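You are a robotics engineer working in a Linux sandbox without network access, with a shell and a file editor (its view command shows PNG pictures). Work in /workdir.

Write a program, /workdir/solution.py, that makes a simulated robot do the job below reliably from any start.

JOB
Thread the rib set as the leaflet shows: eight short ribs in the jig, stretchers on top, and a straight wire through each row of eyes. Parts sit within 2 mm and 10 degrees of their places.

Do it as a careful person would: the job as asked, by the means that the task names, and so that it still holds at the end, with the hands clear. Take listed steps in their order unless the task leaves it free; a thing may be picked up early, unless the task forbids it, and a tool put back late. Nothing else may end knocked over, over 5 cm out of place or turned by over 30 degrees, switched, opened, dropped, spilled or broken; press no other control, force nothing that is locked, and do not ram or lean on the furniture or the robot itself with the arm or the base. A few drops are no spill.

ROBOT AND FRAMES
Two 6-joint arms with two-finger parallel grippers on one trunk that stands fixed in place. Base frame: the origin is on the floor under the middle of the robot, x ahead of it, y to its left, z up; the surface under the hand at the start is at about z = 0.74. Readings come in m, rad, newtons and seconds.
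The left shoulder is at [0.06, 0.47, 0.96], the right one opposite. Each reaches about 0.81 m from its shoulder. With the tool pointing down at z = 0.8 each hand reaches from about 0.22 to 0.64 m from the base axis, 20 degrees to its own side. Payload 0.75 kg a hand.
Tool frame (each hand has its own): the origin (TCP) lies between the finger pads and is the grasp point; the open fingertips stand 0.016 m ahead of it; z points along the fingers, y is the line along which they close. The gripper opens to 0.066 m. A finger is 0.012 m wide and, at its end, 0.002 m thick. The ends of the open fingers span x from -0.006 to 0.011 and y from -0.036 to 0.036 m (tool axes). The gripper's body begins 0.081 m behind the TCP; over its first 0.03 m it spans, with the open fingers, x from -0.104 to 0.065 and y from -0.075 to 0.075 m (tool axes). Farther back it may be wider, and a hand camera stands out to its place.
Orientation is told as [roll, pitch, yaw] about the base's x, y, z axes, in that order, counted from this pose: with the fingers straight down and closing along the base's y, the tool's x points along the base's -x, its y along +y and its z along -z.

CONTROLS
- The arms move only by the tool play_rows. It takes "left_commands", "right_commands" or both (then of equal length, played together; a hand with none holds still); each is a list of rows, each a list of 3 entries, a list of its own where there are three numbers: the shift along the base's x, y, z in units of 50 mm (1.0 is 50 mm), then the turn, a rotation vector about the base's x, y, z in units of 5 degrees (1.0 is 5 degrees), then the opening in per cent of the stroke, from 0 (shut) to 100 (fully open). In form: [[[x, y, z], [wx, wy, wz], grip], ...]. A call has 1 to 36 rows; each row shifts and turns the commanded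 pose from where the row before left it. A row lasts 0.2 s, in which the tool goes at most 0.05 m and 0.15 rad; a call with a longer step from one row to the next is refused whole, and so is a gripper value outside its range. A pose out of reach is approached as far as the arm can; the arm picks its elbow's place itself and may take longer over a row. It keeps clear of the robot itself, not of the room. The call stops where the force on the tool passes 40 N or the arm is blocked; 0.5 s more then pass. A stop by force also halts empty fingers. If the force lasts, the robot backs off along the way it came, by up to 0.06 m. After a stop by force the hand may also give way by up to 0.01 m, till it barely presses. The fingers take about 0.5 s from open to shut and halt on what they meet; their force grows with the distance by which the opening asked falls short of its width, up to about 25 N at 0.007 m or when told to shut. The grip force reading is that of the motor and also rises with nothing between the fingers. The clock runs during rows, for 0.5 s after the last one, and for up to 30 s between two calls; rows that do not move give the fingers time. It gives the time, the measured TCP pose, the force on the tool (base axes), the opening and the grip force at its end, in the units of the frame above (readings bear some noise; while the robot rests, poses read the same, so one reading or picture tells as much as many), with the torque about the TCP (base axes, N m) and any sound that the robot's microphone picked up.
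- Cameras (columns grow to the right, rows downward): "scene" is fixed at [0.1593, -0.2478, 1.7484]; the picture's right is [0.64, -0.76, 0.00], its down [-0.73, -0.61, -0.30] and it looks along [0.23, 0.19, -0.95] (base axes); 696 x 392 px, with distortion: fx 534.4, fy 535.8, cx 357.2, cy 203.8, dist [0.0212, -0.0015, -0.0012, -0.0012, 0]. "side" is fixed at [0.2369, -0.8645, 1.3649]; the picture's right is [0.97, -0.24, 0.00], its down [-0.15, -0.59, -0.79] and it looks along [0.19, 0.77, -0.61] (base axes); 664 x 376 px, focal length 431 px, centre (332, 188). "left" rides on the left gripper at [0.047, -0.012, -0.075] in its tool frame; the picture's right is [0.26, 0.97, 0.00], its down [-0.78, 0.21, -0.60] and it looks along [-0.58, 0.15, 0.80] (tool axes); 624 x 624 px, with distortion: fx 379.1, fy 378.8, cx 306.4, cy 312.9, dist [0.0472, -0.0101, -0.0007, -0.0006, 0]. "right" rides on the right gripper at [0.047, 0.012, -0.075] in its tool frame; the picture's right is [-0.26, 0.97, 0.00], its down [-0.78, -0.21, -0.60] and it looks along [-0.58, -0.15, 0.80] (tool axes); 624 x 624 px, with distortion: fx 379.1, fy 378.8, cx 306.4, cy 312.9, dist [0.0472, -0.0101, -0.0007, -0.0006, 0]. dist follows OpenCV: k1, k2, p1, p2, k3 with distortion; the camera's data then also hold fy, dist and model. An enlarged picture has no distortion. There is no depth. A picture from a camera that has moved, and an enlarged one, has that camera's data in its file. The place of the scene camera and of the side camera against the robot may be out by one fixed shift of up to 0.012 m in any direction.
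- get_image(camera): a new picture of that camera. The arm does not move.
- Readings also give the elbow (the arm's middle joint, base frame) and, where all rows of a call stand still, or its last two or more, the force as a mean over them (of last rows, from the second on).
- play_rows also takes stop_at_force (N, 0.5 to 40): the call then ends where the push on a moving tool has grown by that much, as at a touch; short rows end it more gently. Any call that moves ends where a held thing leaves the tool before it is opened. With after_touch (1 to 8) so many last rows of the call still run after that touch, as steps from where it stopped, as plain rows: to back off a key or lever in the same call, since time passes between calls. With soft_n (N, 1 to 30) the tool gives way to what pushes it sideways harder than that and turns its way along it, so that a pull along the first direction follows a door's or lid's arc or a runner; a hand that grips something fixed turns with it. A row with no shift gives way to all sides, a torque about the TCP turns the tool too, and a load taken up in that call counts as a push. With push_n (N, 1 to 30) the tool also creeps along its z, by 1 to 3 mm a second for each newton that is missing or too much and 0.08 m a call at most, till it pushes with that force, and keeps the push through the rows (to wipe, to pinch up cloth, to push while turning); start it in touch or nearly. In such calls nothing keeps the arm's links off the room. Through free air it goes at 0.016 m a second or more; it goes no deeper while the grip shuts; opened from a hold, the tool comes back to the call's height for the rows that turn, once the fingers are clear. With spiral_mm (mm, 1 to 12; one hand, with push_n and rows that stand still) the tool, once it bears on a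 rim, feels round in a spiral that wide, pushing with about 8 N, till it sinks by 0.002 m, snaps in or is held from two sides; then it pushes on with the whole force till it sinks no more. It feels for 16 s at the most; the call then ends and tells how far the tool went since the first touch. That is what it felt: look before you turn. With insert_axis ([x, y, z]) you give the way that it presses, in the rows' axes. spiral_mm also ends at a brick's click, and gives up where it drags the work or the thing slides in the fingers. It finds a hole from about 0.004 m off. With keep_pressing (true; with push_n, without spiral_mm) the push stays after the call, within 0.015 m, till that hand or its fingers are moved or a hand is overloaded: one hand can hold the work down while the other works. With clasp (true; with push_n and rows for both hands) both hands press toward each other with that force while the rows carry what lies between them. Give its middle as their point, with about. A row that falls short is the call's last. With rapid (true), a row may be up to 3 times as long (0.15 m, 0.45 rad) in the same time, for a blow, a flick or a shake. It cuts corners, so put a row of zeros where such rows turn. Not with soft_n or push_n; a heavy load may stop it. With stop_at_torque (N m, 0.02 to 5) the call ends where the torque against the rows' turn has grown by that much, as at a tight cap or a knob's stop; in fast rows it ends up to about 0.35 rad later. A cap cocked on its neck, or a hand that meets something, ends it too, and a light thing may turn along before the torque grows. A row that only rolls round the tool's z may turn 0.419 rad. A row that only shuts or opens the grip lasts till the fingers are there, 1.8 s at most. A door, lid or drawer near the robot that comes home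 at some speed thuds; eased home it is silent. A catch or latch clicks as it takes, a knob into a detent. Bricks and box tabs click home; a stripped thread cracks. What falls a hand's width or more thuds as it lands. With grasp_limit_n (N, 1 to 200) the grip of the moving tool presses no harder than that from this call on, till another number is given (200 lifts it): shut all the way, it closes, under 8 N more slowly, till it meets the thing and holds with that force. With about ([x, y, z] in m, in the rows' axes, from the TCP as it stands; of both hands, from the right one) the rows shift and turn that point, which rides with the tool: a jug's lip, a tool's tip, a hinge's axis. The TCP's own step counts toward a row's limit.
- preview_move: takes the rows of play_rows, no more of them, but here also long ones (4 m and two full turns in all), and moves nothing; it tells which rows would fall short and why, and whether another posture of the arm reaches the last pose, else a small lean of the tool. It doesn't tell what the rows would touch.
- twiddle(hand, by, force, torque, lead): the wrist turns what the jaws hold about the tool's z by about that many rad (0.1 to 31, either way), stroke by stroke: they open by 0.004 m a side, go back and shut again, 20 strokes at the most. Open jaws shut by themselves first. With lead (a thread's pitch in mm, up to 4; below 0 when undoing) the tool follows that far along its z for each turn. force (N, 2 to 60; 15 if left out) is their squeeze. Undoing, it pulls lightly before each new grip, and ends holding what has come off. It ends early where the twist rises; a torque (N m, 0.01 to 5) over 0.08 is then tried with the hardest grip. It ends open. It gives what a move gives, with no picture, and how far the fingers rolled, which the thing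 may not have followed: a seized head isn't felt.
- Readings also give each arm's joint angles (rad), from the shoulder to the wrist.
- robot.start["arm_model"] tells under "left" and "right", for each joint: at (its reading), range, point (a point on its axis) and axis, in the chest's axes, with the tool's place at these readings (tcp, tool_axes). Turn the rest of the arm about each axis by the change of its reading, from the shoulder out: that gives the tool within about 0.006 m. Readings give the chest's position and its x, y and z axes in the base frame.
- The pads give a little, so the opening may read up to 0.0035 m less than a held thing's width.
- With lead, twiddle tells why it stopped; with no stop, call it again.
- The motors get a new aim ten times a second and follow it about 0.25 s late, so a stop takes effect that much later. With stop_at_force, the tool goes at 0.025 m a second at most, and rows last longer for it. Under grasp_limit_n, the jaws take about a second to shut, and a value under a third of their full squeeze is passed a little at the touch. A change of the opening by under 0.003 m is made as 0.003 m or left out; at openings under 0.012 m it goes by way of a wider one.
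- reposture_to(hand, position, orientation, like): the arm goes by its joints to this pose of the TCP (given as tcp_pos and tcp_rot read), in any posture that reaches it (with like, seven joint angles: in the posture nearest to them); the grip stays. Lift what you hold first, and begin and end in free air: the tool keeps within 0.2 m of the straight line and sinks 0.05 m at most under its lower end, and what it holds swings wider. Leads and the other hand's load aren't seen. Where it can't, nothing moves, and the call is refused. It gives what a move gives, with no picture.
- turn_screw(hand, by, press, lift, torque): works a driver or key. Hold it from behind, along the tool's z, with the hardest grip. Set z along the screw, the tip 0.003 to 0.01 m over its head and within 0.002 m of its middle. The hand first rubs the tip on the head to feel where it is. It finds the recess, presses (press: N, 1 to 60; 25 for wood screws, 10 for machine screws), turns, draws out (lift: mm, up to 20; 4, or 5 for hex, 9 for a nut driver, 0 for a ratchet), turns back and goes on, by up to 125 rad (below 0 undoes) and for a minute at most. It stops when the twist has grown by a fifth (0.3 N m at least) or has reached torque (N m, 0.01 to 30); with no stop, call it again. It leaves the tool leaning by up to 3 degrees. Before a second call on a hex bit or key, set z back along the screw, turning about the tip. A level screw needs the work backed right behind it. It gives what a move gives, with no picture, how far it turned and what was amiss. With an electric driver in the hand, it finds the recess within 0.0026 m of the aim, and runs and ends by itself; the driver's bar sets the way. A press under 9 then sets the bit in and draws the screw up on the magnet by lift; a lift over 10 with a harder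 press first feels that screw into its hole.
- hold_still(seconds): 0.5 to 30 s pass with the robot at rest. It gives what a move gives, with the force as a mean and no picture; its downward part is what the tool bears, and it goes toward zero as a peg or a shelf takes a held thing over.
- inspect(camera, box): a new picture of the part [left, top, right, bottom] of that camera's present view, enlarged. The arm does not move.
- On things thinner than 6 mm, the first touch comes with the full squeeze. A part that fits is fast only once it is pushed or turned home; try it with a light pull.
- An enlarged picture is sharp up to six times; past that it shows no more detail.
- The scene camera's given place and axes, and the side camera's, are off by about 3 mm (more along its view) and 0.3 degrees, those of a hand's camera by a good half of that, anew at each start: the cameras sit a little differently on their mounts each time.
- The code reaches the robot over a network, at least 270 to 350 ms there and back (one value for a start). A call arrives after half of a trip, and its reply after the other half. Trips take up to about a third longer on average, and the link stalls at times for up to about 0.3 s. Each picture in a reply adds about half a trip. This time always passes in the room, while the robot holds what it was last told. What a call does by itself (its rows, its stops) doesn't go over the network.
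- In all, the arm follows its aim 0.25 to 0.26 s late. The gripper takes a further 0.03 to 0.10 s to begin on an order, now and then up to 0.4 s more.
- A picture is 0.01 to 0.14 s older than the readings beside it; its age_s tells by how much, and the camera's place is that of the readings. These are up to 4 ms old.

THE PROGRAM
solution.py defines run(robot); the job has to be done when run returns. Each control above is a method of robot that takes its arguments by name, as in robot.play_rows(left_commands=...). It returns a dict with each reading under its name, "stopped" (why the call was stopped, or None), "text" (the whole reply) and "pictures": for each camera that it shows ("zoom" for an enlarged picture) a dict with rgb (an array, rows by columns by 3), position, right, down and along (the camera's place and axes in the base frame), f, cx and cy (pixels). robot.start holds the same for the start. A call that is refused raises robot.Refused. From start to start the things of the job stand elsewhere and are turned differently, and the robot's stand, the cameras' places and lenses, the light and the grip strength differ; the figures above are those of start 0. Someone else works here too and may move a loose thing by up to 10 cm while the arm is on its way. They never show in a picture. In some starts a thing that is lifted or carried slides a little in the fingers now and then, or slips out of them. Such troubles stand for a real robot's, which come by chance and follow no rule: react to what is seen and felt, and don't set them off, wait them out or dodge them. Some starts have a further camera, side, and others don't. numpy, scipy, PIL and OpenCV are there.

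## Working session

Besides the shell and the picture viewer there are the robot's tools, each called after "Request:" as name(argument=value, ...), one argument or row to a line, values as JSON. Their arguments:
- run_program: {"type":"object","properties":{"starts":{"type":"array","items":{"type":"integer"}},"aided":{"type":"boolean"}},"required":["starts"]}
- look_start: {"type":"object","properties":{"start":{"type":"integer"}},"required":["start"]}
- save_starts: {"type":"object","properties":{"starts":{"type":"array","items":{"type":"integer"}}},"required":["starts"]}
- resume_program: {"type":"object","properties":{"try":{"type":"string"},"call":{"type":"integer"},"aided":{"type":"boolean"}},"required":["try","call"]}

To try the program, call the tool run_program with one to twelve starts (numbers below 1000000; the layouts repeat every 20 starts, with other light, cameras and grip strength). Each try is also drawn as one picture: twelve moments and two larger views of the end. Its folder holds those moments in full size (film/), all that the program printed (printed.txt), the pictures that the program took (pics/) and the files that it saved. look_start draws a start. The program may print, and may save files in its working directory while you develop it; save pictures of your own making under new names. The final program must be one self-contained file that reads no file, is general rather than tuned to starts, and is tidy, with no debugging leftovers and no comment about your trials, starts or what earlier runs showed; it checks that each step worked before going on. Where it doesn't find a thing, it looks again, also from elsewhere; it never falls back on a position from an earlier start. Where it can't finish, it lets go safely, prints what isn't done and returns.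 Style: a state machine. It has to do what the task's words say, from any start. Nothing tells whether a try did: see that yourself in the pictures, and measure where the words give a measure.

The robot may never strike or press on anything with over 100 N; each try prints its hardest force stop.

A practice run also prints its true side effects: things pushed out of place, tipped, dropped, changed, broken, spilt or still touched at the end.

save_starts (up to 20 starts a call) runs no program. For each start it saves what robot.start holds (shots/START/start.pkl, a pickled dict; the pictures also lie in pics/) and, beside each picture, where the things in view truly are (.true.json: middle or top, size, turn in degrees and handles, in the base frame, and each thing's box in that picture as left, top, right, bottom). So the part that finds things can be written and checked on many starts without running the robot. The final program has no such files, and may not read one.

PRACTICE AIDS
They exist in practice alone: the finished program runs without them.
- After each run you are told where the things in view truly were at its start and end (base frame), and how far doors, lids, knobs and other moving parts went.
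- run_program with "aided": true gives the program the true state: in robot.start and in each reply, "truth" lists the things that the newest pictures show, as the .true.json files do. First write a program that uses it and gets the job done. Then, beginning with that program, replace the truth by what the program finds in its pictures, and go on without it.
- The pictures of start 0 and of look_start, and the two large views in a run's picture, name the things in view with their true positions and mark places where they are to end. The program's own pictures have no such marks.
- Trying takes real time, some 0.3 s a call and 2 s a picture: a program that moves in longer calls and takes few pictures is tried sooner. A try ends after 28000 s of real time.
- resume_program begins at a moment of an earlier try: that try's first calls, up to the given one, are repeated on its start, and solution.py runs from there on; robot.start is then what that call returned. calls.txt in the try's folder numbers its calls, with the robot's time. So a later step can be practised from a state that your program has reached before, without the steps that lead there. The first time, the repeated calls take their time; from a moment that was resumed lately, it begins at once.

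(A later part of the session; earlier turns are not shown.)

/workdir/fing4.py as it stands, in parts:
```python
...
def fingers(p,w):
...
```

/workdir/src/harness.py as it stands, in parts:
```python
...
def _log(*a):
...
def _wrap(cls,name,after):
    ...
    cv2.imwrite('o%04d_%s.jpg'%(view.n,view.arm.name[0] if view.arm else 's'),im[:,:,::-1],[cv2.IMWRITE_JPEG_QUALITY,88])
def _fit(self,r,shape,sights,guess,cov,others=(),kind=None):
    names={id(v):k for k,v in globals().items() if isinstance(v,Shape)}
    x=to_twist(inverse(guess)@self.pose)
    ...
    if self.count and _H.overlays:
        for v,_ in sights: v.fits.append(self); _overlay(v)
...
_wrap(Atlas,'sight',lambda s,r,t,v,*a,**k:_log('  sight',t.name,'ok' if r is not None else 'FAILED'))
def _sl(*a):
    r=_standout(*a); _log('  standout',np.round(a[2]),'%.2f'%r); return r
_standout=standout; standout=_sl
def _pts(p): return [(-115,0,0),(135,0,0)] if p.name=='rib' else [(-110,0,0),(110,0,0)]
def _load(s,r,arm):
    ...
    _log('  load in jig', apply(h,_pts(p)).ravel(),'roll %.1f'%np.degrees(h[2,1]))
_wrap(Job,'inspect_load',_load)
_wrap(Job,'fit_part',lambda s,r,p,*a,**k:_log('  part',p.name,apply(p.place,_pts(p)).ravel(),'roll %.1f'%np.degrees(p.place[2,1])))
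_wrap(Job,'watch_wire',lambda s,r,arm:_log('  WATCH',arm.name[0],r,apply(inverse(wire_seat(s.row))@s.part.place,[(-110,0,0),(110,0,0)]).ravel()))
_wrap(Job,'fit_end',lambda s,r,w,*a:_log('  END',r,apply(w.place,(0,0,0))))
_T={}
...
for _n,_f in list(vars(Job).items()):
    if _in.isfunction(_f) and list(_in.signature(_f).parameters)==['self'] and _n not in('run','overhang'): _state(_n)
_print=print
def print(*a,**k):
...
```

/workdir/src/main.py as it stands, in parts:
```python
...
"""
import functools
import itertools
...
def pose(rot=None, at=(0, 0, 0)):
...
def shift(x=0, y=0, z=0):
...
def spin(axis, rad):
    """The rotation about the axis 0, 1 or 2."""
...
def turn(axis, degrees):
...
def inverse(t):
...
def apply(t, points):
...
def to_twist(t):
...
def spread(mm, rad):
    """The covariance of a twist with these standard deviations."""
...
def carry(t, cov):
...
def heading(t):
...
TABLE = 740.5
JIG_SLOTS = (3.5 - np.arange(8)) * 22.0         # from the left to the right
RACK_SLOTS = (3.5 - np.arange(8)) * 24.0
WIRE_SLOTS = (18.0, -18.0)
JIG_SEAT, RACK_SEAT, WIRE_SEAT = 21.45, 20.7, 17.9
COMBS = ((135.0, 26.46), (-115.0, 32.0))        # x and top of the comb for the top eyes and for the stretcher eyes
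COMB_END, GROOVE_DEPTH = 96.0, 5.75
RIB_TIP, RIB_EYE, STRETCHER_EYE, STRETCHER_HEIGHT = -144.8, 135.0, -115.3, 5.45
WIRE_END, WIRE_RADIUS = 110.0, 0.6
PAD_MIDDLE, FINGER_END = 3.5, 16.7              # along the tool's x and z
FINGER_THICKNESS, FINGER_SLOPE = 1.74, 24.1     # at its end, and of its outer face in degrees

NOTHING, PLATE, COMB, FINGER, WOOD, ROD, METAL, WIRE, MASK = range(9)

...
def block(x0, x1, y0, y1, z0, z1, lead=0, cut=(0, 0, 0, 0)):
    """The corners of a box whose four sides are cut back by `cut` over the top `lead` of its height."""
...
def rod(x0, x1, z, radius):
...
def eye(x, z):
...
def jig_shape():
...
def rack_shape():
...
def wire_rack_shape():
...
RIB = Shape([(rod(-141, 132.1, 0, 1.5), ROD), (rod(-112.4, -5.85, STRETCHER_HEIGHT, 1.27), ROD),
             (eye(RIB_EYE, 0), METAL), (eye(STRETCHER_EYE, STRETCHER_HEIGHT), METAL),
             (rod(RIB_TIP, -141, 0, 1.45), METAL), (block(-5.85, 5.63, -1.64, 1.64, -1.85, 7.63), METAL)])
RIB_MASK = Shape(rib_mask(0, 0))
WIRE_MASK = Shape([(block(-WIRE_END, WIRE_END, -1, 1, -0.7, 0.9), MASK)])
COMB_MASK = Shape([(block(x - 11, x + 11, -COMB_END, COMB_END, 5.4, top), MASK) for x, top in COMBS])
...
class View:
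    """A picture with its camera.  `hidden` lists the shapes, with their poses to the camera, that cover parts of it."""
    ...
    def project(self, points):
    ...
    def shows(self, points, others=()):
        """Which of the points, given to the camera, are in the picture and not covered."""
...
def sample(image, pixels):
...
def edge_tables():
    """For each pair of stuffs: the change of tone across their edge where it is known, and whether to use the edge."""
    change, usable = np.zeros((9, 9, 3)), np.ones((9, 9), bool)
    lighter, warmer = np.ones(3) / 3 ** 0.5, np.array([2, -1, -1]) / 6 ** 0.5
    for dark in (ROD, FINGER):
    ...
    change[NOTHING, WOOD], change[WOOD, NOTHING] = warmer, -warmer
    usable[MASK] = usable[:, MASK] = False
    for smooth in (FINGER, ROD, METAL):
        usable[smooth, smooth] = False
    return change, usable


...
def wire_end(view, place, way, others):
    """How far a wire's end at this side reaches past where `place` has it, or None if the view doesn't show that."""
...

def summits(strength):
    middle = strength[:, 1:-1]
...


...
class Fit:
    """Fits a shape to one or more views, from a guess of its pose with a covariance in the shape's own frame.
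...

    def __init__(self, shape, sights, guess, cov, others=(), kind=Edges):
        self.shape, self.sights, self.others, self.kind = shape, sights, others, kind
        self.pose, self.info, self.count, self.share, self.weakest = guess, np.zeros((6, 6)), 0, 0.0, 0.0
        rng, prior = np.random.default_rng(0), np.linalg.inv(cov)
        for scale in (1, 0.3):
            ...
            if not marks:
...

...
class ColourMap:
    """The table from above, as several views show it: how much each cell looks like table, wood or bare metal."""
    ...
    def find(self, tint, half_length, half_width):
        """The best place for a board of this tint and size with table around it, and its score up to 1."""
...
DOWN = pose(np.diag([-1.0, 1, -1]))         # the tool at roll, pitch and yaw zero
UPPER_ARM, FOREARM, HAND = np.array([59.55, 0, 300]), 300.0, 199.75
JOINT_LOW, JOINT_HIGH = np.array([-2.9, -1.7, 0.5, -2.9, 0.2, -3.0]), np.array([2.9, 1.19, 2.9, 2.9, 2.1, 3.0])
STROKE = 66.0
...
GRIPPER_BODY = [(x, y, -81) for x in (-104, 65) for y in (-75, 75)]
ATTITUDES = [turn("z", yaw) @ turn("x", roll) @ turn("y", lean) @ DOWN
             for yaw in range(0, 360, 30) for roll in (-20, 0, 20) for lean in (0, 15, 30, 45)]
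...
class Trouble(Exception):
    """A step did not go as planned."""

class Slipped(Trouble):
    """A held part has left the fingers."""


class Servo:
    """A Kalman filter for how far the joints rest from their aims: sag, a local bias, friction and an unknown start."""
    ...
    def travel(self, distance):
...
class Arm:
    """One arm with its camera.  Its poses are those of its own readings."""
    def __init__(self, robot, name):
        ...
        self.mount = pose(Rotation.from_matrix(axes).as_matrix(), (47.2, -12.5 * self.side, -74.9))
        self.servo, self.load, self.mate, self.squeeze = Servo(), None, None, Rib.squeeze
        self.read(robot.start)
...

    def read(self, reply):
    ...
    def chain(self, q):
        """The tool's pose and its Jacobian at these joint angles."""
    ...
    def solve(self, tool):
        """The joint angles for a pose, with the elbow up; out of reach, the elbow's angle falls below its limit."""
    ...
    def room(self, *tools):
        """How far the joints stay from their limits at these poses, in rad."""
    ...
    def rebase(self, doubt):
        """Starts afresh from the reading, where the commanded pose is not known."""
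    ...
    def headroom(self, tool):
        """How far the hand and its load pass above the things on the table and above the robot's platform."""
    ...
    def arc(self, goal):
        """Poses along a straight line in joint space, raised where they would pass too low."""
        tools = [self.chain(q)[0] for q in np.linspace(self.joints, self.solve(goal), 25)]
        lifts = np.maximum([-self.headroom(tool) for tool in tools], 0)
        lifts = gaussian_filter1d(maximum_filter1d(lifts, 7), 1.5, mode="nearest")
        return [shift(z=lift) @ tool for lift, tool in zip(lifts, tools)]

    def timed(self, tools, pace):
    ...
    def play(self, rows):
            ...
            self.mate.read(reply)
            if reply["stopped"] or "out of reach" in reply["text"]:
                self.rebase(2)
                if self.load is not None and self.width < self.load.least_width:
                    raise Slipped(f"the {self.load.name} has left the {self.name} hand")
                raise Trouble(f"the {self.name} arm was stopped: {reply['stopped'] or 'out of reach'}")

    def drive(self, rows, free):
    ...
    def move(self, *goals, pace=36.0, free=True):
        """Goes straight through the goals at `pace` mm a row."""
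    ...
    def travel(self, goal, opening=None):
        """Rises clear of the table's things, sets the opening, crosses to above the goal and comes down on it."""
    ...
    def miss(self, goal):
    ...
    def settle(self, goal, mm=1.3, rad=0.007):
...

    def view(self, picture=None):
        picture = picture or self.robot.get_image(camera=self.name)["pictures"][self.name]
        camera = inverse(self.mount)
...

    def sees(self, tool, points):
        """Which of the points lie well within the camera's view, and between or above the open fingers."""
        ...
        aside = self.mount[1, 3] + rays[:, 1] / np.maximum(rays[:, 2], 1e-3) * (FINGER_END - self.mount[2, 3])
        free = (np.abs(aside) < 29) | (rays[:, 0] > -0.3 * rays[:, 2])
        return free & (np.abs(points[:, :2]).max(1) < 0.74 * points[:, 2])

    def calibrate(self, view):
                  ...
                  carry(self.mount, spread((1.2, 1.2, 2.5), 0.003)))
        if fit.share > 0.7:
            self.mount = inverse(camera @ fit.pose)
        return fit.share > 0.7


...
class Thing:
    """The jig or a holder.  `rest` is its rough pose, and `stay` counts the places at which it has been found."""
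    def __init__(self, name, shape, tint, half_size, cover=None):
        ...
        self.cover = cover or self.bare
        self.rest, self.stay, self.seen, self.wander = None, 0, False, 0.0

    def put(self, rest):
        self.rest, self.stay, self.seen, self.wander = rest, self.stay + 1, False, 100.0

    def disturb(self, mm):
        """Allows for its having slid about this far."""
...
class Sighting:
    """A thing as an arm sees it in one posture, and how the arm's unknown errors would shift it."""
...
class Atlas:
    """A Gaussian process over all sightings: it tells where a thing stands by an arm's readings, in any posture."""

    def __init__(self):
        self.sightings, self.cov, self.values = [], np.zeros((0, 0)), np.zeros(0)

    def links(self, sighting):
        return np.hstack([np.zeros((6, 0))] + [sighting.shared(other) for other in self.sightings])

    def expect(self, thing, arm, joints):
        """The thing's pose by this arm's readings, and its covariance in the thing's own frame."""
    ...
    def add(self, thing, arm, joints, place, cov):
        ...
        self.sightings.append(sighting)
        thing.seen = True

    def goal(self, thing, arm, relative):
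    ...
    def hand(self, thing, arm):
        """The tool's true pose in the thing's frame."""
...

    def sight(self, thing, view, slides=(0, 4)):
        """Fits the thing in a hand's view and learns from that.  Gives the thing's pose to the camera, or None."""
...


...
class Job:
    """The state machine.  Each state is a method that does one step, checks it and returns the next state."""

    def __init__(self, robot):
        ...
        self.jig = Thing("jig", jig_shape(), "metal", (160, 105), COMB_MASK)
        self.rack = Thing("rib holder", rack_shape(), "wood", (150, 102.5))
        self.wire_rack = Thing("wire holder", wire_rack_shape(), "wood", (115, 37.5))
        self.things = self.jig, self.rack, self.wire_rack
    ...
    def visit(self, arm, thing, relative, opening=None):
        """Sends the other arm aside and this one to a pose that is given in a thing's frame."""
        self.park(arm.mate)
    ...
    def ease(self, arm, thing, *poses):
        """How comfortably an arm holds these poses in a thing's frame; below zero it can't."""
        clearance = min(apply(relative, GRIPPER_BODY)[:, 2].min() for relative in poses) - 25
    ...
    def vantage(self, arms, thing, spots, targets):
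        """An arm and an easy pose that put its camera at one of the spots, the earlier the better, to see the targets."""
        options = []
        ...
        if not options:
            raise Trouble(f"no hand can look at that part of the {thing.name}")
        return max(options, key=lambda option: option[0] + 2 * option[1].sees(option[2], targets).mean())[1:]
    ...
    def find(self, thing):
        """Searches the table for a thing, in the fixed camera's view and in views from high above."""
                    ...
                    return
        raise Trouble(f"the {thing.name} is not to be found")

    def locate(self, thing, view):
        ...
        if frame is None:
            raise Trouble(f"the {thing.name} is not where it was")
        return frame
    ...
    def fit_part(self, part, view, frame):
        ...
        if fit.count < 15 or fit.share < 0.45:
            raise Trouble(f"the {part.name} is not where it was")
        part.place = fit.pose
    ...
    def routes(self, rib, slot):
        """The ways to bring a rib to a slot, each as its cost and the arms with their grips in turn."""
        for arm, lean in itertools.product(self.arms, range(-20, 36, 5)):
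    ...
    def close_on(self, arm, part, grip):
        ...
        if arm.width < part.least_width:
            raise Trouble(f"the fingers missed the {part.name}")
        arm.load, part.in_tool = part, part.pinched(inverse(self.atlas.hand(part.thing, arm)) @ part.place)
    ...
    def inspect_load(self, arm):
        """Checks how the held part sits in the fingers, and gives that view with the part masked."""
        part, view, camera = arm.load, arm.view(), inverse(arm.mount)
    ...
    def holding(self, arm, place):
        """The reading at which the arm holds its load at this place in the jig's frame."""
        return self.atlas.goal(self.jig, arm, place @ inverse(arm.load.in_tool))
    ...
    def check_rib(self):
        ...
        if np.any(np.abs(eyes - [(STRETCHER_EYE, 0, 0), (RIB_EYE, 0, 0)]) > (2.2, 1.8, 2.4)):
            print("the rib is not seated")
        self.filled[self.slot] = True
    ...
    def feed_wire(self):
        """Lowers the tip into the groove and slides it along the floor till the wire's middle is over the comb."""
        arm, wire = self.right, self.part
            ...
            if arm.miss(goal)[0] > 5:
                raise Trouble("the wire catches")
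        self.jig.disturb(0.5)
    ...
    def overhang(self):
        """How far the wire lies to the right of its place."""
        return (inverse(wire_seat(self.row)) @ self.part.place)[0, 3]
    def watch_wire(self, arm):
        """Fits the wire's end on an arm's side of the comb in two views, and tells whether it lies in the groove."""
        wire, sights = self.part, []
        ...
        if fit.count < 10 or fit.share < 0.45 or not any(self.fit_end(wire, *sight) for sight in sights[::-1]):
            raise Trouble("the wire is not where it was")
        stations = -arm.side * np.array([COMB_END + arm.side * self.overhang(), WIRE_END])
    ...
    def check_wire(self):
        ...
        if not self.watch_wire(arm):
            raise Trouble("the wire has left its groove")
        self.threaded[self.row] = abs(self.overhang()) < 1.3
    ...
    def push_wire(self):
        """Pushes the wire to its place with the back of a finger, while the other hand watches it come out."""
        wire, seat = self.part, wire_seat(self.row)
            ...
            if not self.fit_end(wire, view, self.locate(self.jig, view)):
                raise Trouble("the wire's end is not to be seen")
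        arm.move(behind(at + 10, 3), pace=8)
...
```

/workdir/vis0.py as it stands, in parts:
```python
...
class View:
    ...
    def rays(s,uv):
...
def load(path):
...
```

View /workdir/tmp/m.png

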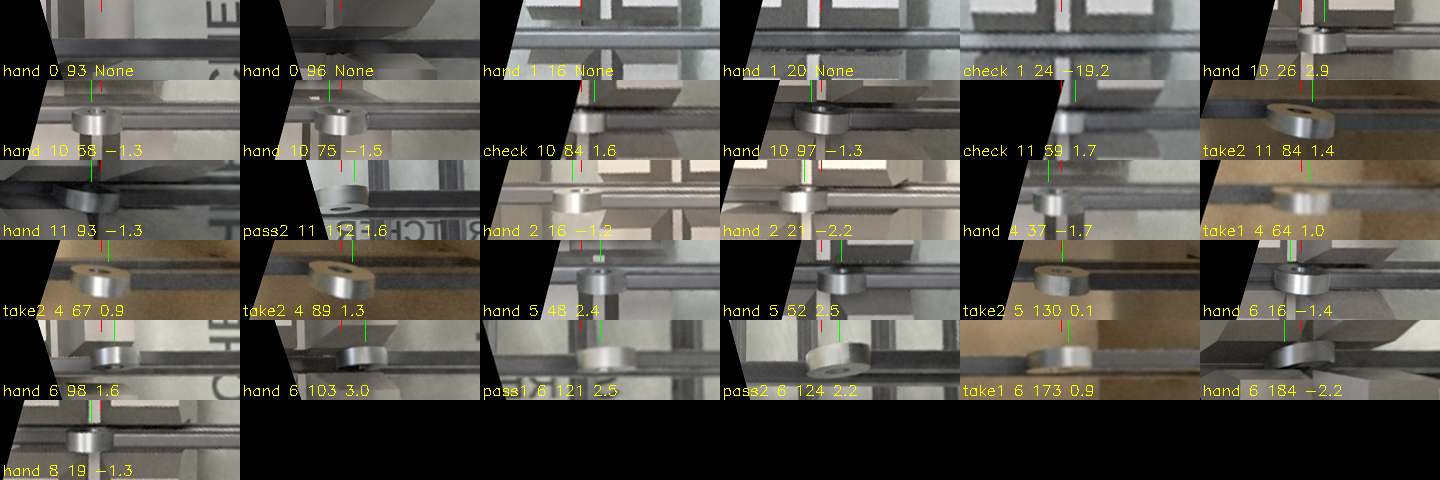

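```bash
cd /workdir && cp -r src tmp/src010 && python3 - <<'EOF'
import re
def sub(path,a,b,n=1):
    s=open(path).read(); assert s.count(a)>=1,(path,a); open(path,'w').write(s.replace(a,b) if n==0 else s.replace(a,b,n))
p1,p2,p3='src/p1_shapes.py','src/p2_vision.py','src/p3_arm.py'
# shapes: the shiny fittings only cover, they give no edges
sub(p1,'NOTHING, PLATE, COMB, FINGER, WOOD, ROD, METAL, WIRE, MASK = range(9)','NOTHING, PLATE, COMB, FINGER, WOOD, ROD, MASK = range(7)     # stuffs; a mask covers edges but has none')
sub(p1,'''             (eye(RIB_EYE, 0), METAL), (eye(STRETCHER_EYE, STRETCHER_HEIGHT), METAL),
             (rod(RIB_TIP, -141, 0, 1.45), METAL), (block(-5.85, 5.63, -1.64, 1.64, -1.85, 7.63), METAL)])''',
'''             (eye(RIB_EYE, 0), MASK), (eye(STRETCHER_EYE, STRETCHER_HEIGHT), MASK),
             (rod(RIB_TIP, -141, 0, 1.45), MASK), (block(-5.85, 5.63, -1.64, 1.64, -1.85, 7.63), MASK)])''')
sub(p2,'change, usable = np.zeros((9, 9, 3)), np.ones((9, 9), bool)','change, usable = np.zeros((7, 7, 3)), np.ones((7, 7), bool)')
sub(p2,'''    usable[MASK] = usable[:, MASK] = False
    for smooth in (FINGER, ROD, METAL):
        usable[smooth, smooth] = False
''','''    usable[MASK] = usable[:, MASK] = usable[FINGER, FINGER] = usable[ROD, ROD] = False
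''')
sub(p2,'''def summits(strength):''','''def fitting(view, place, x, z, length, others):
    """How far along a rib's dark rod a shiny fitting lies from where `place` has it, or None if it doesn't show."""
    past = np.arange(30, -30, -0.2)
    points = apply(place, np.outer(past, (1, 0, 0))[:, None] + [(x, y, z + 0.5) for y in (-0.5, 0, 0.5)])
    light = sample(view.tone, view.project(points)).mean(2)
    shown = view.shows(points, others).reshape(-1, 3).all(1)
    busy = past[2:-2][(np.abs(light[4:] - light[:-4]).min(1) > 0.09) & shown[4:] & shown[:-4]]
    for first in busy:
        stretch = busy[(busy <= first) & (busy > first - 1.35 * length)]
        if len(stretch) > 9 and first - stretch[-1] > length - 5:
            return (first + stretch[-1]) / 2
    return None


def summits(strength):''')
sub(p2,'''    def __init__(self, shape, sights, guess, cov, others=(), kind=Edges):''','''    def __init__(self, shape, sights, guess, cov, others=(), kind=Edges, seed=0):''')
sub(p2,'rng, prior = np.random.default_rng(0), np.linalg.inv(cov)','rng, prior = np.random.default_rng(seed), np.linalg.inv(cov)')
# arm
sub(p3,'np.array([-2.9, -1.7, 0.5, -2.9, 0.2, -3.0]), np.array([2.9, 1.19, 2.9, 2.9, 2.1, 3.0])','np.array([-2.9, -1.7, 0.5, -2.9, 0.2, -2.95]), np.array([2.9, 1.19, 2.9, 2.9, 2.1, 2.95])')
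sub(p3,'''

class Slipped(Trouble):
    """A held part has left the fingers."""
''','')
sub(p3,'''        """Poses along a straight line in joint space, raised where they would pass too low."""
        tools = [self.chain(q)[0] for q in np.linspace(self.joints, self.solve(goal), 25)]
        lifts = np.maximum([-self.headroom(tool) for tool in tools], 0)
        lifts = gaussian_filter1d(maximum_filter1d(lifts, 7), 1.5, mode="nearest")
        return [shift(z=lift) @ tool for lift, tool in zip(lifts, tools)]
''','''        """Poses along a line in joint space, raised where too low; by way of an upright hand if that leaves more room."""
        start, end, arcs = self.joints, self.solve(goal), []
        upright = [np.array([q[0], 0.15, 1.6, 0, 1.39, np.clip(q[3] + q[5], -2.8, 2.8)]) for q in (start, end)]
        for stops in ([start, end], [start, *upright, end]):
            tools = [self.chain(q)[0] for a, b in zip(stops, stops[1:]) for q in np.linspace(a, b, 25)]
            lifts = np.maximum([-self.headroom(tool) for tool in tools], 0)
            lifts = gaussian_filter1d(maximum_filter1d(lifts, 7), 1.5, mode="nearest")
            arcs.append([shift(z=lift) @ tool for lift, tool in zip(lifts, tools)])
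            if self.room(*arcs[-1]) > -0.05:
                break
        return max(arcs, key=lambda arc: self.room(*arc))
''')
sub(p3,'''            if reply["stopped"] or "out of reach" in reply["text"]:
                self.rebase(2)
                if self.load is not None and self.width < self.load.least_width:
                    raise Slipped(f"the {self.load.name} has left the {self.name} hand")
                raise Trouble(f"the {self.name} arm was stopped: {reply['stopped'] or 'out of reach'}")
''','''            if self.load and self.width < self.load.least_width:
                self.load, fault = None, "its load has slipped out"
            else:
                fault = reply["stopped"] or ("out of reach" in reply["text"] and "out of reach")
            if fault:
                self.rebase(2)
                raise Trouble(f"the {self.name} arm has stopped: {fault}")
''')
sub(p3,'''    def view(self, picture=None):''','''    def let_go(self):
        self.load = None
        self.grip(14)
        self.move(shift(z=15) @ self.tool, pace=10)

    def view(self, picture=None):''')
sub(p3,'''        free = (np.abs(aside) < 29) | (rays[:, 0] > -0.3 * rays[:, 2])''','''        free = (np.abs(aside) < (0 if self.load else 29)) | (rays[:, 0] > -0.3 * rays[:, 2])''')
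s=open(p3).read()
a=s.index('    def sight(self, thing, view, slides'); 
s=s[:a]+'''    def doubt(self, thing, arm, joints):
        """About how many mm the thing may stand from where this arm expects it."""
        return np.sqrt(np.trace(self.expect(thing, arm, joints)[1][:3, :3]))

    def sight(self, thing, view):
        """Fits the thing in a hand's view and learns from that.  Gives the thing's pose to the camera, or None."""
        place, cov = self.expect(thing, view.arm, view.joints)
        frame, near_hand = inverse(view.place) @ place, inverse(place) @ view.arm.chain(view.joints)[0]
        unsure, fits = self.doubt(thing, view.arm, view.joints) > self.SURE, []
        for slide in (0, 4, 8, 12) if unsure else (0, 4):
            doubt = 1.5 * cov + carry(near_hand, spread(0.4, 0.002)) + Sighting.SLIDE * slide ** 2
            fits.append(Fit(thing.shape, [(view, frame)], np.eye(4), doubt, seed=slide))
            if fits[-1].share > 0.65 + 0.1 * unsure and fits[-1].weakest > 0.45:
                break
        fit = max(fits, key=lambda fit: fit.share)
        moved = np.linalg.norm((fit.pose @ near_hand - near_hand)[:3, 3])
        least = (80, 0.62, 0.35) if unsure else (40, 0.55, 0.3 if moved > 4 else 0)
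        if np.any(np.less((fit.count, fit.share, fit.weakest), least)):
            return None
        noise = np.linalg.inv(fit.info + np.linalg.inv(spread(50, 0.2))) + carry(near_hand, spread(0.12, 0.0008))
        step = to_twist(fit.pose)
        if step @ np.linalg.solve(cov + noise, step) > 30:
            thing.disturb(np.hypot(moved, step[5] / 0.004))
        self.add(thing, view.arm, view.joints, place @ fit.pose, noise)
        return frame @ fit.pose
'''
s=s.replace('''in any posture."""

    def __init__(self):
        self.sightings''','''in any posture."""

    SURE = 6.0          # the doubt up to which a hand may go close

    def __init__(self):
        self.sightings''').replace("        thing.seen = True\n","").replace("self.rest, self.stay, self.seen, self.wander = None, 0, False, 0.0","self.rest, self.stay, self.wander = None, 0, 0.0").replace("self.rest, self.stay, self.seen, self.wander = rest, self.stay + 1, False, 100.0","self.rest, self.stay, self.wander = rest, self.stay + 1, 100.0")
open(p3,'w').write(s)
EOF
cat > src/p4_parts.py <<'EOF'


# -------------------------------------------------------------------------------------------------------- the parts

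class Part:
    """A rib or a wire.  It lies at `place` in the frame of `thing`, or a hand holds it at `in_tool`."""

    def __init__(self, thing, place):
        self.thing, self.place, self.in_tool, self.mishaps = thing, place, None, 0
        self.doubt = spread((1, 0.5, 0.5), (0.015, 0.003, 0.003))

    @classmethod
    def grip(cls, x, lean, roll=0):
        """The tool's pose on a part, with the camera toward the part's -x and the wrist leaning that way."""
        return shift(x) @ turn("x", roll) @ turn("y", -lean) @ DOWN @ shift(-PAD_MIDDLE, 0, cls.depth - FINGER_END)

    def ends(self):
        return apply(self.in_tool, [(-self.half_length, 0, 0), (self.half_length, 0, 0)])

    def pads(self):
        """The middle of the pads' hold, in the tool's frame."""
        return shift(PAD_MIDDLE, 0, FINGER_END - self.depth)

    def pinched(self, in_tool):
        """Where the closing fingers bring a part that lies between them."""
        foot = (inverse(in_tool) @ self.pads())[0, 3]
        along, at = in_tool[:3, 0] * (1, 0, 1), apply(in_tool, (foot, 0, 0)) * (1, 0, 1)
        along /= np.linalg.norm(along)
        up = in_tool[:3, 2] * (1, float(foot > 0), 1)
        side = np.cross(up, along) / np.linalg.norm(np.cross(up, along))
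        return pose(np.c_[along, side, np.cross(along, side)], at - foot * along)

    def fit(self, view, frame):
        """Corrects the place, except along the part, from a view that shows its thing at `frame`.  Gives the share seen."""
        fit = Fit(self.shape, [(view, frame)], self.place, self.doubt, [(self.thing.bare, np.eye(4))], self.marks)
        self.place = fit.pose
        return fit.share if fit.count > 15 else 0.0

    def fit_along(self, view, frame):
        """Corrects the place along the part, and tells whether the view shows enough for that."""
        offset = self.offset(view, frame @ self.place, [(self.thing.cover, frame)])
        self.place = self.place @ shift(offset or 0)
        return offset is not None


class Rib(Part):
    name, shape, mask, marks = "rib", RIB, RIB_MASK, Edges
    half_length, depth, least_width, squeeze = -RIB_TIP, 6.0, 0.6, 200

    @classmethod
    def laying_grip(cls, lean):
        """Takes rod and stretcher together, which keeps the rib upright and its near end in the camera's view."""
        return cls.grip(-70 + 0.25 * lean, lean)

    @staticmethod
    def offset(view, place, others):
        by_eye = fitting(view, place, STRETCHER_EYE, STRETCHER_HEIGHT, 6.4, others)
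        return fitting(view, place, 0, 0, 11.5, others) if by_eye is None else by_eye

    def seated(self, slot):
        stations = np.array([(-100, 0, 0), (120, 0, 0)])
        misses = apply(inverse(jig_seat(slot)) @ self.place, stations) - stations
        return bool(np.all(np.abs(misses) < (3.5, 1.2, 2.0)))


class Wire(Part):
    """A wire goes in with its -x end ahead."""

    name, shape, mask, marks = "wire", None, WIRE_MASK, Ridges
    half_length, depth, least_width, squeeze = WIRE_END, 4.0, -1.0, 3
    HOLD = 18.0         # behind the middle, so that the wire's weight is over the comb when the fingers let go

    @staticmethod
    def offset(view, place, others):
        for way in (1, -1):
            past = wire_end(view, place, way, others)
            if past is not None:
                return way * past
        return None

    @staticmethod
    def pusher(lean, side=1, depth=7.0):
        """The pose at which the outer face of a shut finger stands upright against the wire's +x end."""
        face = FINGER_THICKNESS + depth * np.tan(np.radians(FINGER_SLOPE))
        return (shift(WIRE_END) @ turn("x", lean) @ turn("y", FINGER_SLOPE) @ turn("z", 90 * side) @ DOWN
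                @ shift(-PAD_MIDDLE, -face * side, depth - FINGER_END))


def jig_seat(slot):
    return shift(0, JIG_SLOTS[slot], JIG_SEAT)


def wire_seat(row):
    x, top = COMBS[row]
    return shift(x, 0, top - GROOVE_DEPTH + WIRE_RADIUS) @ turn("z", -90)


def feeding(row, hold, roll, depth, rise, press, dip=0.0):
    """The pose of a wire that is held at `hold`, with its tip `depth` into a comb and the hold `rise` over the groove.

    The tip is aimed `press` under the groove's floor, and `dip` more between the pads, where the wire can pivot.
    """
    length = WIRE_END + hold
    return (wire_seat(row) @ shift(length + COMB_END - depth, 0, rise) @ pose(spin(1, -(rise + press) / length))
            @ turn("x", roll) @ pose(spin(1, -dip / length)) @ shift(-hold))
EOF
cat > src/p5_bench.py <<'EOF'


# -------------------------------------------------------------------------------------------------------- the bench

class Bench:
    """The two arms and the things on the table, with the ways to move, look and grasp that the job needs."""

    def __init__(self, robot):
        self.robot, self.atlas = robot, Atlas()
        self.left, self.right = self.arms = Arm(robot, "left"), Arm(robot, "right")
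        self.left.mate, self.right.mate = self.right, self.left
        self.jig = Thing("jig", jig_shape(), "metal", (160, 105), COMB_MASK)
        self.rack = Thing("rib holder", rack_shape(), "wood", (150, 102.5))
        self.wire_rack = Thing("wire holder", wire_rack_shape(), "wood", (115, 37.5))

    def free_arms(self):
        return [arm for arm in self.arms if not arm.load]

    def park(self, *arms):
        for arm in arms:
            spot = shift(290, 470 * arm.side, 960) @ DOWN
            if arm.miss(spot)[0] > 30:
                arm.travel(spot)

    def visit(self, arm, thing, relative, opening=None):
        """Sends the other arm aside and this one to a pose that is given in a thing's frame."""
        self.make_sure(arm, thing, relative)
        self.park(arm.mate)
        arm.travel(self.atlas.goal(thing, arm, relative), opening)

    def ease(self, arm, thing, *poses):
        """How comfortably an arm holds these poses in a thing's frame; below zero it can't."""
        clearance = min(apply(relative, GRIPPER_BODY)[:, 2].min() for relative in poses) - 25
        return min(arm.room(*[thing.rest @ relative for relative in poses]), clearance / 100, 0.4)

    def ease_of_taking(self, arm, part, grip):
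        above = self.ease(arm, part.thing, part.place @ grip @ shift(z=-55))
        return min(self.ease(arm, part.thing, part.place @ grip), above + 0.1)

    # ----------------------------------------------------------------------------------------------------- looking

    def vantage(self, arms, thing, spots, targets):
        """An arm and an easy pose that put its camera at one of the spots, the earlier the better, to see the targets."""
        options = []
        for arm, (rank, spot), attitude in itertools.product(arms, enumerate(spots), ATTITUDES):
            relative = shift(*spot) @ attitude @ shift(*-arm.mount[:3, 3])
            ease = self.ease(arm, thing, relative)
            if ease > 0.03 and (not arm.load or arm.headroom(thing.rest @ relative) > 0):
                way = np.abs(arm.solve(thing.rest @ relative) - arm.joints).max()
                options.append((min(ease, 0.25) - 0.01 * rank - 0.03 * way, arm, relative))
        if not options:
            raise Trouble(f"no hand can look at that part of the {thing.name}")
        return max(options, key=lambda option: option[0] + 2 * option[1].sees(option[2], targets).mean())[1:]

    def look_from(self, arm, thing, relative):
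        arm.travel(self.atlas.goal(thing, arm, relative), None if arm.load else STROKE)
        return arm.view()

    def guesses(self, thing):
        """Yields once for the thing's last known place, then for each place that a search of the table suggests."""
        if thing.rest is not None:
            yield
        self.park(*self.arms)
        fixed = [name for name in self.robot.start["pictures"] if name not in ("left", "right")]
        views = [View(self.robot.get_image(camera=name)["pictures"][name]) for name in fixed]
        arms = sorted(self.free_arms(), key=lambda arm: arm.side, reverse=thing is self.rack)
        for (x, y, z), arm in itertools.product(((330, 150, 1030), (430, 330, 1030)), arms):
            self.park(arm.mate)
            arm.travel(shift(x, y * arm.side, z) @ DOWN, STROKE)
            views.append(arm.view())
            if thing.place_by(ColourMap(views)):
                yield

    def overview(self, thing, arms):
        """A slanting view of all that lies in a thing, and the thing's pose to the camera."""
        length, width = thing.half_size
        targets = list(itertools.product(np.linspace(-0.8, 0.8, 5) * length, np.linspace(-0.8, 0.8, 5) * width, [20]))
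        spots = [(x, side * (width + 75), 225) for x in (0, -60) for side in (1, -1)]
        for _ in self.guesses(thing):
            with contextlib.suppress(Trouble):
                arm, relative = self.vantage(arms, thing, spots, targets)
                self.park(arm.mate)
                view = self.look_from(arm, thing, relative)
                return view, self.locate(thing, view)
        raise Trouble(f"the {thing.name} is not to be found")

    def make_sure(self, arm, thing, relative):
        """Lets an arm look at a thing from afar, if it knows too little to go to this pose."""
        if self.atlas.doubt(thing, arm, arm.solve(thing.rest @ relative)) > Atlas.SURE:
            self.overview(thing, [arm])

    def locate(self, thing, view):
        frame = self.atlas.sight(thing, view)
        if frame is None:
            raise Trouble(f"the {thing.name} is not where it was")
        return frame

    def expected(self, thing, view):
        return inverse(view.place) @ self.atlas.expect(thing, view.arm, view.joints)[0]

    def ribs_in(self, thing, seats, arms):
        """The rib at each of these seats, or None.  The slant of the view shows stretchers and raised ends."""
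        (view, frame), found = self.overview(thing, arms), []
        for seat in seats:
            ribs = [Rib(thing, seat @ turn("z", way)) for way in (0, 180)]
            for rib in ribs:
                rib.doubt = spread((1, 0.2, 2.5), (0.03, 0.02, 0.001)) if thing is self.jig else rib.doubt
            share, rib = max(((rib.fit(view, frame), rib) for rib in ribs), key=lambda pair: pair[0])
            rib.fit_along(view, frame)
            found.append(rib if share > 0.55 else None)
        return found

    # ---------------------------------------------------------------------------------------------------- grasping

    def aim_at(self, part, view, frame):
        if part.fit(view, frame) < 0.45:
            raise Trouble(f"the {part.name} is not where it was")
        if isinstance(part, Rib):
            part.fit_along(view, frame)

    def take(self, arm, part, grip):
        self.visit(arm, part.thing, part.place @ grip @ shift(z=-55), STROKE)
        view = arm.view()
        self.aim_at(part, view, self.locate(part.thing, view))
        self.close_on(arm, part, grip)
        part.thing.disturb(1)

    def close_on(self, arm, part, grip):
        arm.grip(15)
        goal = self.atlas.goal(part.thing, arm, part.place @ grip)
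        arm.move(goal @ shift(z=-14), goal, pace=14)
        arm.settle(goal, 2, 0.012)
        view = arm.view()
        self.atlas.sight(part.thing, view)
        self.aim_at(part, view, self.expected(part.thing, view))
        arm.settle(self.atlas.goal(part.thing, arm, part.place @ grip), 1.5, 0.012)
        arm.squeeze = part.squeeze
        arm.grip(0)
        if arm.width < part.least_width:
            raise Trouble(f"the fingers missed the {part.name}")
        arm.load, part.in_tool = part, part.pinched(inverse(self.atlas.hand(part.thing, arm)) @ part.place)

    def inspect_load(self, arm):
        """Checks how the held part sits in the fingers, and gives that view with the part masked."""
        part, view, camera = arm.load, arm.view(), inverse(arm.mount)
        for slide in (1, 4):
            doubt = carry(inverse(part.in_tool) @ part.pads(), spread((1, 0.3, slide), (0.003, 0.01 * slide, 0.003)))
            doubt[3, 3] += (0.03 * slide) ** 2
            fit = Fit(part.shape, [(view, camera)], part.in_tool, doubt, kind=part.marks)
            if fit.share > 0.4:
                break
        else:
            raise Trouble(f"the {part.name} does not show between the fingers")
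        part.in_tool = fit.pose
        if isinstance(part, Rib):
            part.in_tool = fit.pose @ shift(part.offset(view, camera @ fit.pose, []) or 0)
        view.hidden.append((part.mask, camera @ part.in_tool))
        return view

    def holding(self, arm, place):
        """The reading at which the arm holds its load at this place in the jig's frame."""
        return self.atlas.goal(self.jig, arm, place @ inverse(arm.load.in_tool))

    def put_back(self, arm):
        """Lays the load down gently where it was taken from."""
        part = arm.load
        above, down = (shift(z=z) @ part.place @ inverse(part.in_tool) for z in (22, 0))
        self.park(arm.mate)
        self.atlas.sight(part.thing, self.look_from(arm, part.thing, above))
        arm.move(self.atlas.goal(part.thing, arm, down), pace=3, free=False)
        arm.let_go()
EOF
git mv 2>/dev/null; rm src/p4_job.py; cat > src/p6_job.py <<'EOF'


# ---------------------------------------------------------------------------------------------------------- the job

class Job(Bench):
    """The state machine.  Each state is a method that does one step, checks it and returns the next state."""

    MOST_SETBACKS = 10

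    def __init__(self, robot):
        super().__init__(robot)
        self.ribs, self.filled, self.threaded, self.setbacks = [], [False] * 8, [False] * 2, 0
        self.part = self.slot = self.route = self.row = self.roll = None

    def run(self):
        state = self.calibrate
        while state:
            try:
                state = state()
            except (Trouble, self.robot.Refused) as trouble:
                print(f"Setback: {trouble}.")
                self.setbacks += 1
                state = self.recover if self.setbacks <= self.MOST_SETBACKS else self.finish

    def calibrate(self):
        """Finds how the hand cameras sit, and roughly where the things stand."""
        pictures = self.robot.start["pictures"]
        views = [View(picture) for name, picture in pictures.items() if name not in ("left", "right")]
        for arm in self.arms:
            picture = pictures[arm.name]
            if arm.calibrate(arm.view(picture)):
                views.append(arm.view(picture))
        colours = ColourMap(views)
        for thing in (self.jig, self.rack, self.wire_rack):
            thing.place_by(colours)
        return self.survey

    def survey(self):
        """Looks where the ribs lie."""
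        for arm, yaw in itertools.product(self.arms, (0, 50, -50)):
            if not arm.calibrated:
                self.park(arm.mate)
                arm.travel(shift(400, 250 * arm.side, 950) @ turn("z", yaw) @ DOWN, STROKE)
                arm.calibrate(arm.view())
        if not all(arm.calibrated for arm in self.arms):
            raise Trouble("a hand camera does not show the fingers")
        if self.row is not None:
            self.overview(self.jig, [self.right])
            return self.check_wire if self.part.thing is self.jig and not self.threaded[self.row] else self.choose
        in_rack = self.ribs_in(self.rack, [shift(0, y, RACK_SEAT) for y in RACK_SLOTS], [self.left])
        in_jig = self.ribs_in(self.jig, map(jig_seat, range(8)), [self.left])
        self.filled = [rib is not None and rib.seated(slot) for slot, rib in enumerate(in_jig)]
        self.ribs = [rib for rib, done in zip(in_jig + in_rack, self.filled + [False] * 8) if rib and not done]
        if len(self.ribs) < self.filled.count(False):
            raise Trouble("a rib is missing")
        return self.choose

    def recover(self):
        """Takes empty hands clear, looks afresh, and goes on from where the job stands."""
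        for arm in self.free_arms():
            if arm.tool[2, 3] < TABLE + 140:
                arm.grip(max(arm.opening, 14))
                arm.move(arm.tool @ shift(z=-40), pace=14)
        for arm in self.arms:
            if arm.load:
                arm.load.mishaps += 1
                if arm.load.mishaps < 3:
                    self.overview(self.jig, [arm.mate])
                    return self.carry_on()
                self.put_back(arm)
        return self.survey

    def finish(self):
        """Leaves both hands empty and clear, and tells what is not done."""
        for arm in sorted(self.arms, key=lambda arm: arm.load is not None):
            with contextlib.suppress(Trouble, self.robot.Refused):
                if arm.load:
                    self.put_back(arm)
                self.park(arm)
        for slot in np.flatnonzero(np.logical_not(self.filled)):
            print(f"Not done: the rib for slot {slot + 1} from the left.")
        for row in np.flatnonzero(np.logical_not(self.threaded)):
            print(f"Not done: the wire through the {('top', 'stretcher')[row]} eyes.")

    def carry_on(self):
        """The state that takes a held part onward."""
        if isinstance(self.part, Wire):
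            return self.feed_wire
        return self.pass_rib if len(self.route) > 1 else self.lay_rib

    # -------------------------------------------------------------------------------------------------------- ribs

    def routes(self, rib, slot):
        """The ways to bring a rib to a slot, each as its cost and the arms with their grips in turn."""
        for arm, lean in itertools.product(self.arms, range(-20, 36, 5)):
            grip = Rib.laying_grip(lean)
            least = min(self.ease(arm, self.jig, jig_seat(slot) @ grip), self.ease_of_taking(arm, rib, grip))
            if least > 0.1:
                yield abs(lean - 5) / 400 - least, [(arm, grip)]
        for taker in self.arms:
            giver, grip = taker.mate, Rib.laying_grip(25)
            laying = self.ease(taker, self.jig, jig_seat(slot) @ grip)
            for x, lean in itertools.product((70, 50), (0, -15, 10)):
                first = Rib.grip(x, lean)
                least = min(self.ease_of_taking(giver, rib, first), laying)
                if least > 0.1:
                    yield 1 - least + (70 - x + lean) / 400, [(giver, first), (taker, grip)]

    def choose(self):
        """Shares the ribs out among the empty slots and takes up the leftmost; a rib that is in the way goes first."""
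        slots = [slot for slot in range(8) if not self.filled[slot]]
        if not slots:
            return self.finish if all(self.threaded) else self.take_wire
        astray = [rib for rib in self.ribs if rib.thing is self.jig]
        ribs, slots = (astray, slots[:1]) if astray else (self.ribs, slots)
        best = [[min(self.routes(rib, slot), key=lambda route: route[0], default=(100, None)) for rib in ribs]
                for slot in slots]
        chosen = linear_sum_assignment([[cost for cost, _ in row] for row in best])[1][0]
        self.slot, self.part, self.route = slots[0], ribs[chosen], best[0][chosen][1]
        if self.route is None:
            raise Trouble("no arm can bring a rib to the next slot")
        return self.take_rib

    def take_rib(self):
        (arm, grip), (layer, laying) = self.route[0], self.route[-1]
        self.make_sure(layer, self.jig, jig_seat(self.slot) @ laying)
        self.take(arm, self.part, grip)
        self.ribs.remove(self.part)
        arm.move(shift(z=14) @ arm.tool, pace=8)
        return self.carry_on()

    def pass_rib(self):
        """Hands the rib over above the table, for a slot or a turn that one arm alone can't reach."""
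        (giver, _), (taker, grip) = self.route
        meeting = shift(380, 0, TABLE + 95) @ turn("z", 90 * giver.side)
        self.park(taker)
        giver.travel(self.atlas.goal(self.jig, giver, inverse(self.jig.rest) @ meeting @ inverse(self.part.in_tool)))
        rib = Rib(self.jig, self.atlas.hand(self.jig, giver) @ self.part.in_tool)
        rib.doubt = spread(2.5, (0.04, 0.015, 0.015))
        view = self.look_from(taker, self.jig, rib.place @ grip @ shift(z=-50))
        view.hidden.append((RIB_MASK, self.expected(self.jig, view) @ rib.place))
        self.atlas.sight(self.jig, view)
        view.hidden.pop()
        self.aim_at(rib, view, self.expected(self.jig, view))
        rib.doubt = spread(1, (0.04, 0.006, 0.006))
        self.close_on(taker, rib, grip)
        self.part, self.route, rib.place, giver.load = rib, self.route[1:], jig_seat(self.slot), None
        giver.grip(20)
        giver.move(giver.tool @ shift(z=-40))
        return self.lay_rib

    def lay_rib(self):
        """Lowers the rib into its slot, and lets go once the picture shows it down."""
        arm, rib, seat = self.route[0][0], self.part, jig_seat(self.slot)
        self.visit(arm, self.jig, shift(z=22) @ seat @ inverse(rib.in_tool))
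        self.locate(self.jig, self.inspect_load(arm))
        for _ in range(3):
            arm.move(self.holding(arm, shift(z=13) @ seat), pace=8)
            arm.settle(self.holding(arm, shift(z=13) @ seat))
            arm.move(self.holding(arm, shift(z=-0.3) @ seat), pace=3, free=False)
            self.jig.disturb(0.3)
            self.locate(self.jig, self.inspect_load(arm))
            if arm.miss(self.holding(arm, seat))[0] < 5:
                break
        arm.let_go()
        return self.check_rib

    def check_rib(self):
        rib, = self.ribs_in(self.jig, [jig_seat(self.slot)], [self.route[0][0]])
        self.filled[self.slot] = rib is not None and rib.seated(self.slot)
        if not self.filled[self.slot]:
            raise Trouble("the rib is not seated")
        return self.choose

    # ------------------------------------------------------------------------------------------------------- wires

    def plan_wire(self, wires, hold):
        """Picks the wire, the grip on it and the roll for feeding that the right arm finds easiest."""
        arm, options = self.right, []
        for lean, roll in itertools.product(range(-25, 11, 5), range(-35, 36, 5)):
            ends = [feeding(self.row, hold, roll, depth, 3, 1, dip) @ Wire.grip(hold, lean)
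                    for depth, dip in ((0, 0), (100 + hold, 8))]
            ease = self.ease(arm, self.jig, *ends)
            for wire, first in itertools.product(wires, (0, -15, 15)):
                grip = Wire.grip(hold, lean, first)
                least = min(ease, self.ease_of_taking(arm, wire, grip))
                options.append((least - (abs(lean + 15) + abs(first) + abs(roll)) / 500, wire, grip, roll - first))
        _, self.part, grip, self.roll = max(options, key=lambda option: option[0])
        return grip

    def take_wire(self):
        self.row, arm, wires = self.threaded.index(False), self.right, []
        self.make_sure(arm, self.jig, wire_seat(self.row) @ Wire.grip(WIRE_END, 0))
        view, frame = self.overview(self.wire_rack, [arm])
        for y in WIRE_SLOTS:
            wire = Wire(self.wire_rack, shift(0, y, WIRE_SEAT))
            if wire.fit(view, frame) > 0.45:
                wire.fit_along(view, frame)
                wires += [wire, Wire(self.wire_rack, wire.place @ turn("z", 180))]
        if not wires:
            raise Trouble("a wire is missing")
        grip = self.plan_wire(wires, Wire.HOLD)
        self.take(arm, self.part, grip)
        arm.move(shift(z=14) @ arm.tool, pace=8)
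        return self.feed_wire

    def feed_wire(self):
        """Lowers the tip into the groove and slides it along the floor till the wire's middle is over the comb."""
        arm, wire = self.right, self.part
        hold = (inverse(wire.in_tool) @ wire.pads())[0, 3]
        place = functools.partial(feeding, self.row, hold, self.roll)
        last = WIRE_END + hold - 11
        self.visit(arm, self.jig, place(last - 5, 24, -24) @ inverse(wire.in_tool))
        self.locate(self.jig, self.inspect_load(arm))
        arm.move(self.holding(arm, place(9, 24, -24)), self.holding(arm, place(9, 11, -9)), pace=20)
        self.inspect_load(arm)
        arm.settle(self.holding(arm, place(9, 11, -9)))
        for depth in (9, 16, *np.arange(30, last - 5, 22), last):
            goal = self.holding(arm, place(depth, 3, 1, 1 + depth / 18))
            arm.move(goal, pace=4)
            if arm.miss(goal)[0] > 5:
                arm.move(self.holding(arm, place(-10, 3, 1)), pace=6)
                raise Trouble("the wire catches")
        self.jig.disturb(0.5)
        self.part = Wire(self.jig, place(last, 0, 0))
        arm.let_go()
        return self.check_wire

    def overhang(self):
        """How far the wire lies to the right of its place."""
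        return (inverse(wire_seat(self.row)) @ self.part.place)[0, 3]

    def watch_wire(self, arm):
        """Fits the wire's end on an arm's side of the comb in two views, and tells whether it lies in the groove."""
        wire, sights = self.part, []
        (x, top), end = COMBS[self.row], WIRE_END + max(-arm.side * self.overhang(), 0)
        targets = [(x, arm.side * y, top - 5) for y in np.linspace(30, end + 20, 8)]
        for tilts in ((-28,), (12, 4, -4)):
            spots = [(x + np.sign(x) * 150 * np.tan(np.radians(tilt)), arm.side * (end / 2 + back), top + 150)
                     for tilt in tilts for back in (25, 70)]
            view = self.look_from(arm, self.jig, self.vantage([arm], self.jig, spots, targets)[1])
            sights.append((view, self.locate(self.jig, view)))
        doubt = carry(shift(-arm.side * COMB_END - self.overhang()), spread((1, 1, 2), (0.01, 0.03, 0.01)))
        fit = Fit(None, sights, wire.place, doubt, [(COMB_MASK, np.eye(4))], Ridges)
        wire.place = fit.pose
        if fit.count < 10 or fit.share < 0.45 or not any(wire.fit_along(*sight) for sight in sights[::-1]):
            raise Trouble("the wire is not where it was")
        stations = -arm.side * np.array([COMB_END + arm.side * self.overhang(), WIRE_END])
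        return np.abs(apply(inverse(wire_seat(self.row)) @ wire.place, np.outer(stations, (1, 0, 0)))[:, 1:]).max() < 2.1

    def check_wire(self):
        arm = self.right if self.overhang() > 5 else self.left
        self.park(arm.mate)
        if not self.watch_wire(arm):
            raise Trouble("the wire has left its groove")
        self.threaded[self.row] = abs(self.overhang()) < 1.3
        return self.choose if self.threaded[self.row] else self.push_wire

    def push_wire(self):
        """Pushes the wire to its place with the back of a finger, while the other hand watches it come out."""
        wire, seat = self.part, wire_seat(self.row)
        arm = self.right if self.overhang() > 0 else self.left
        way, out = -arm.side, abs(self.overhang())
        line_up = seat @ turn("z", 90 - 90 * way)
        pusher = max((Wire.pusher(lean, side) for lean in (0, -10, 10, -20, 20, -30, 30) for side in (1, -1)),
                     key=lambda pusher: self.ease(arm, self.jig, line_up @ pusher, line_up @ shift(out + 12) @ pusher))

        def behind(mm, rise):
            return self.atlas.goal(self.jig, arm, line_up @ shift(mm, 0, rise) @ pusher)

        self.visit(arm, self.jig, line_up @ shift(out + 12, 0, 20) @ pusher, 0)
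        arm.move(behind(out + 12, -1), behind(out + 4, -1), pace=8)
        stops = np.linspace(out, 4, int(out // 30) + 2)[1:] if out > 5 else [out]
        for at in stops:
            arm.move(behind(at, 1 - 2 * at / max(out, 5)), pace=6)
            wire.place = seat @ shift(way * at)
            if arm.miss(behind(at, 0))[0] > 6:
                raise Trouble("the wire catches")
        if not self.watch_wire(arm.mate):
            raise Trouble("the wire has left its groove")
        for _ in range(5):
            if way * self.overhang() < 0.8:
                break
            at -= way * self.overhang() - 0.2
            arm.move(behind(at, 1), pace=2)
            view = arm.mate.view()
            if not wire.fit_along(view, self.locate(self.jig, view)):
                raise Trouble("the wire's end is not to be seen")
        arm.move(behind(at + 10, 3), pace=8)
        return self.check_wire


def run(robot):
    Job(robot).run()
EOF
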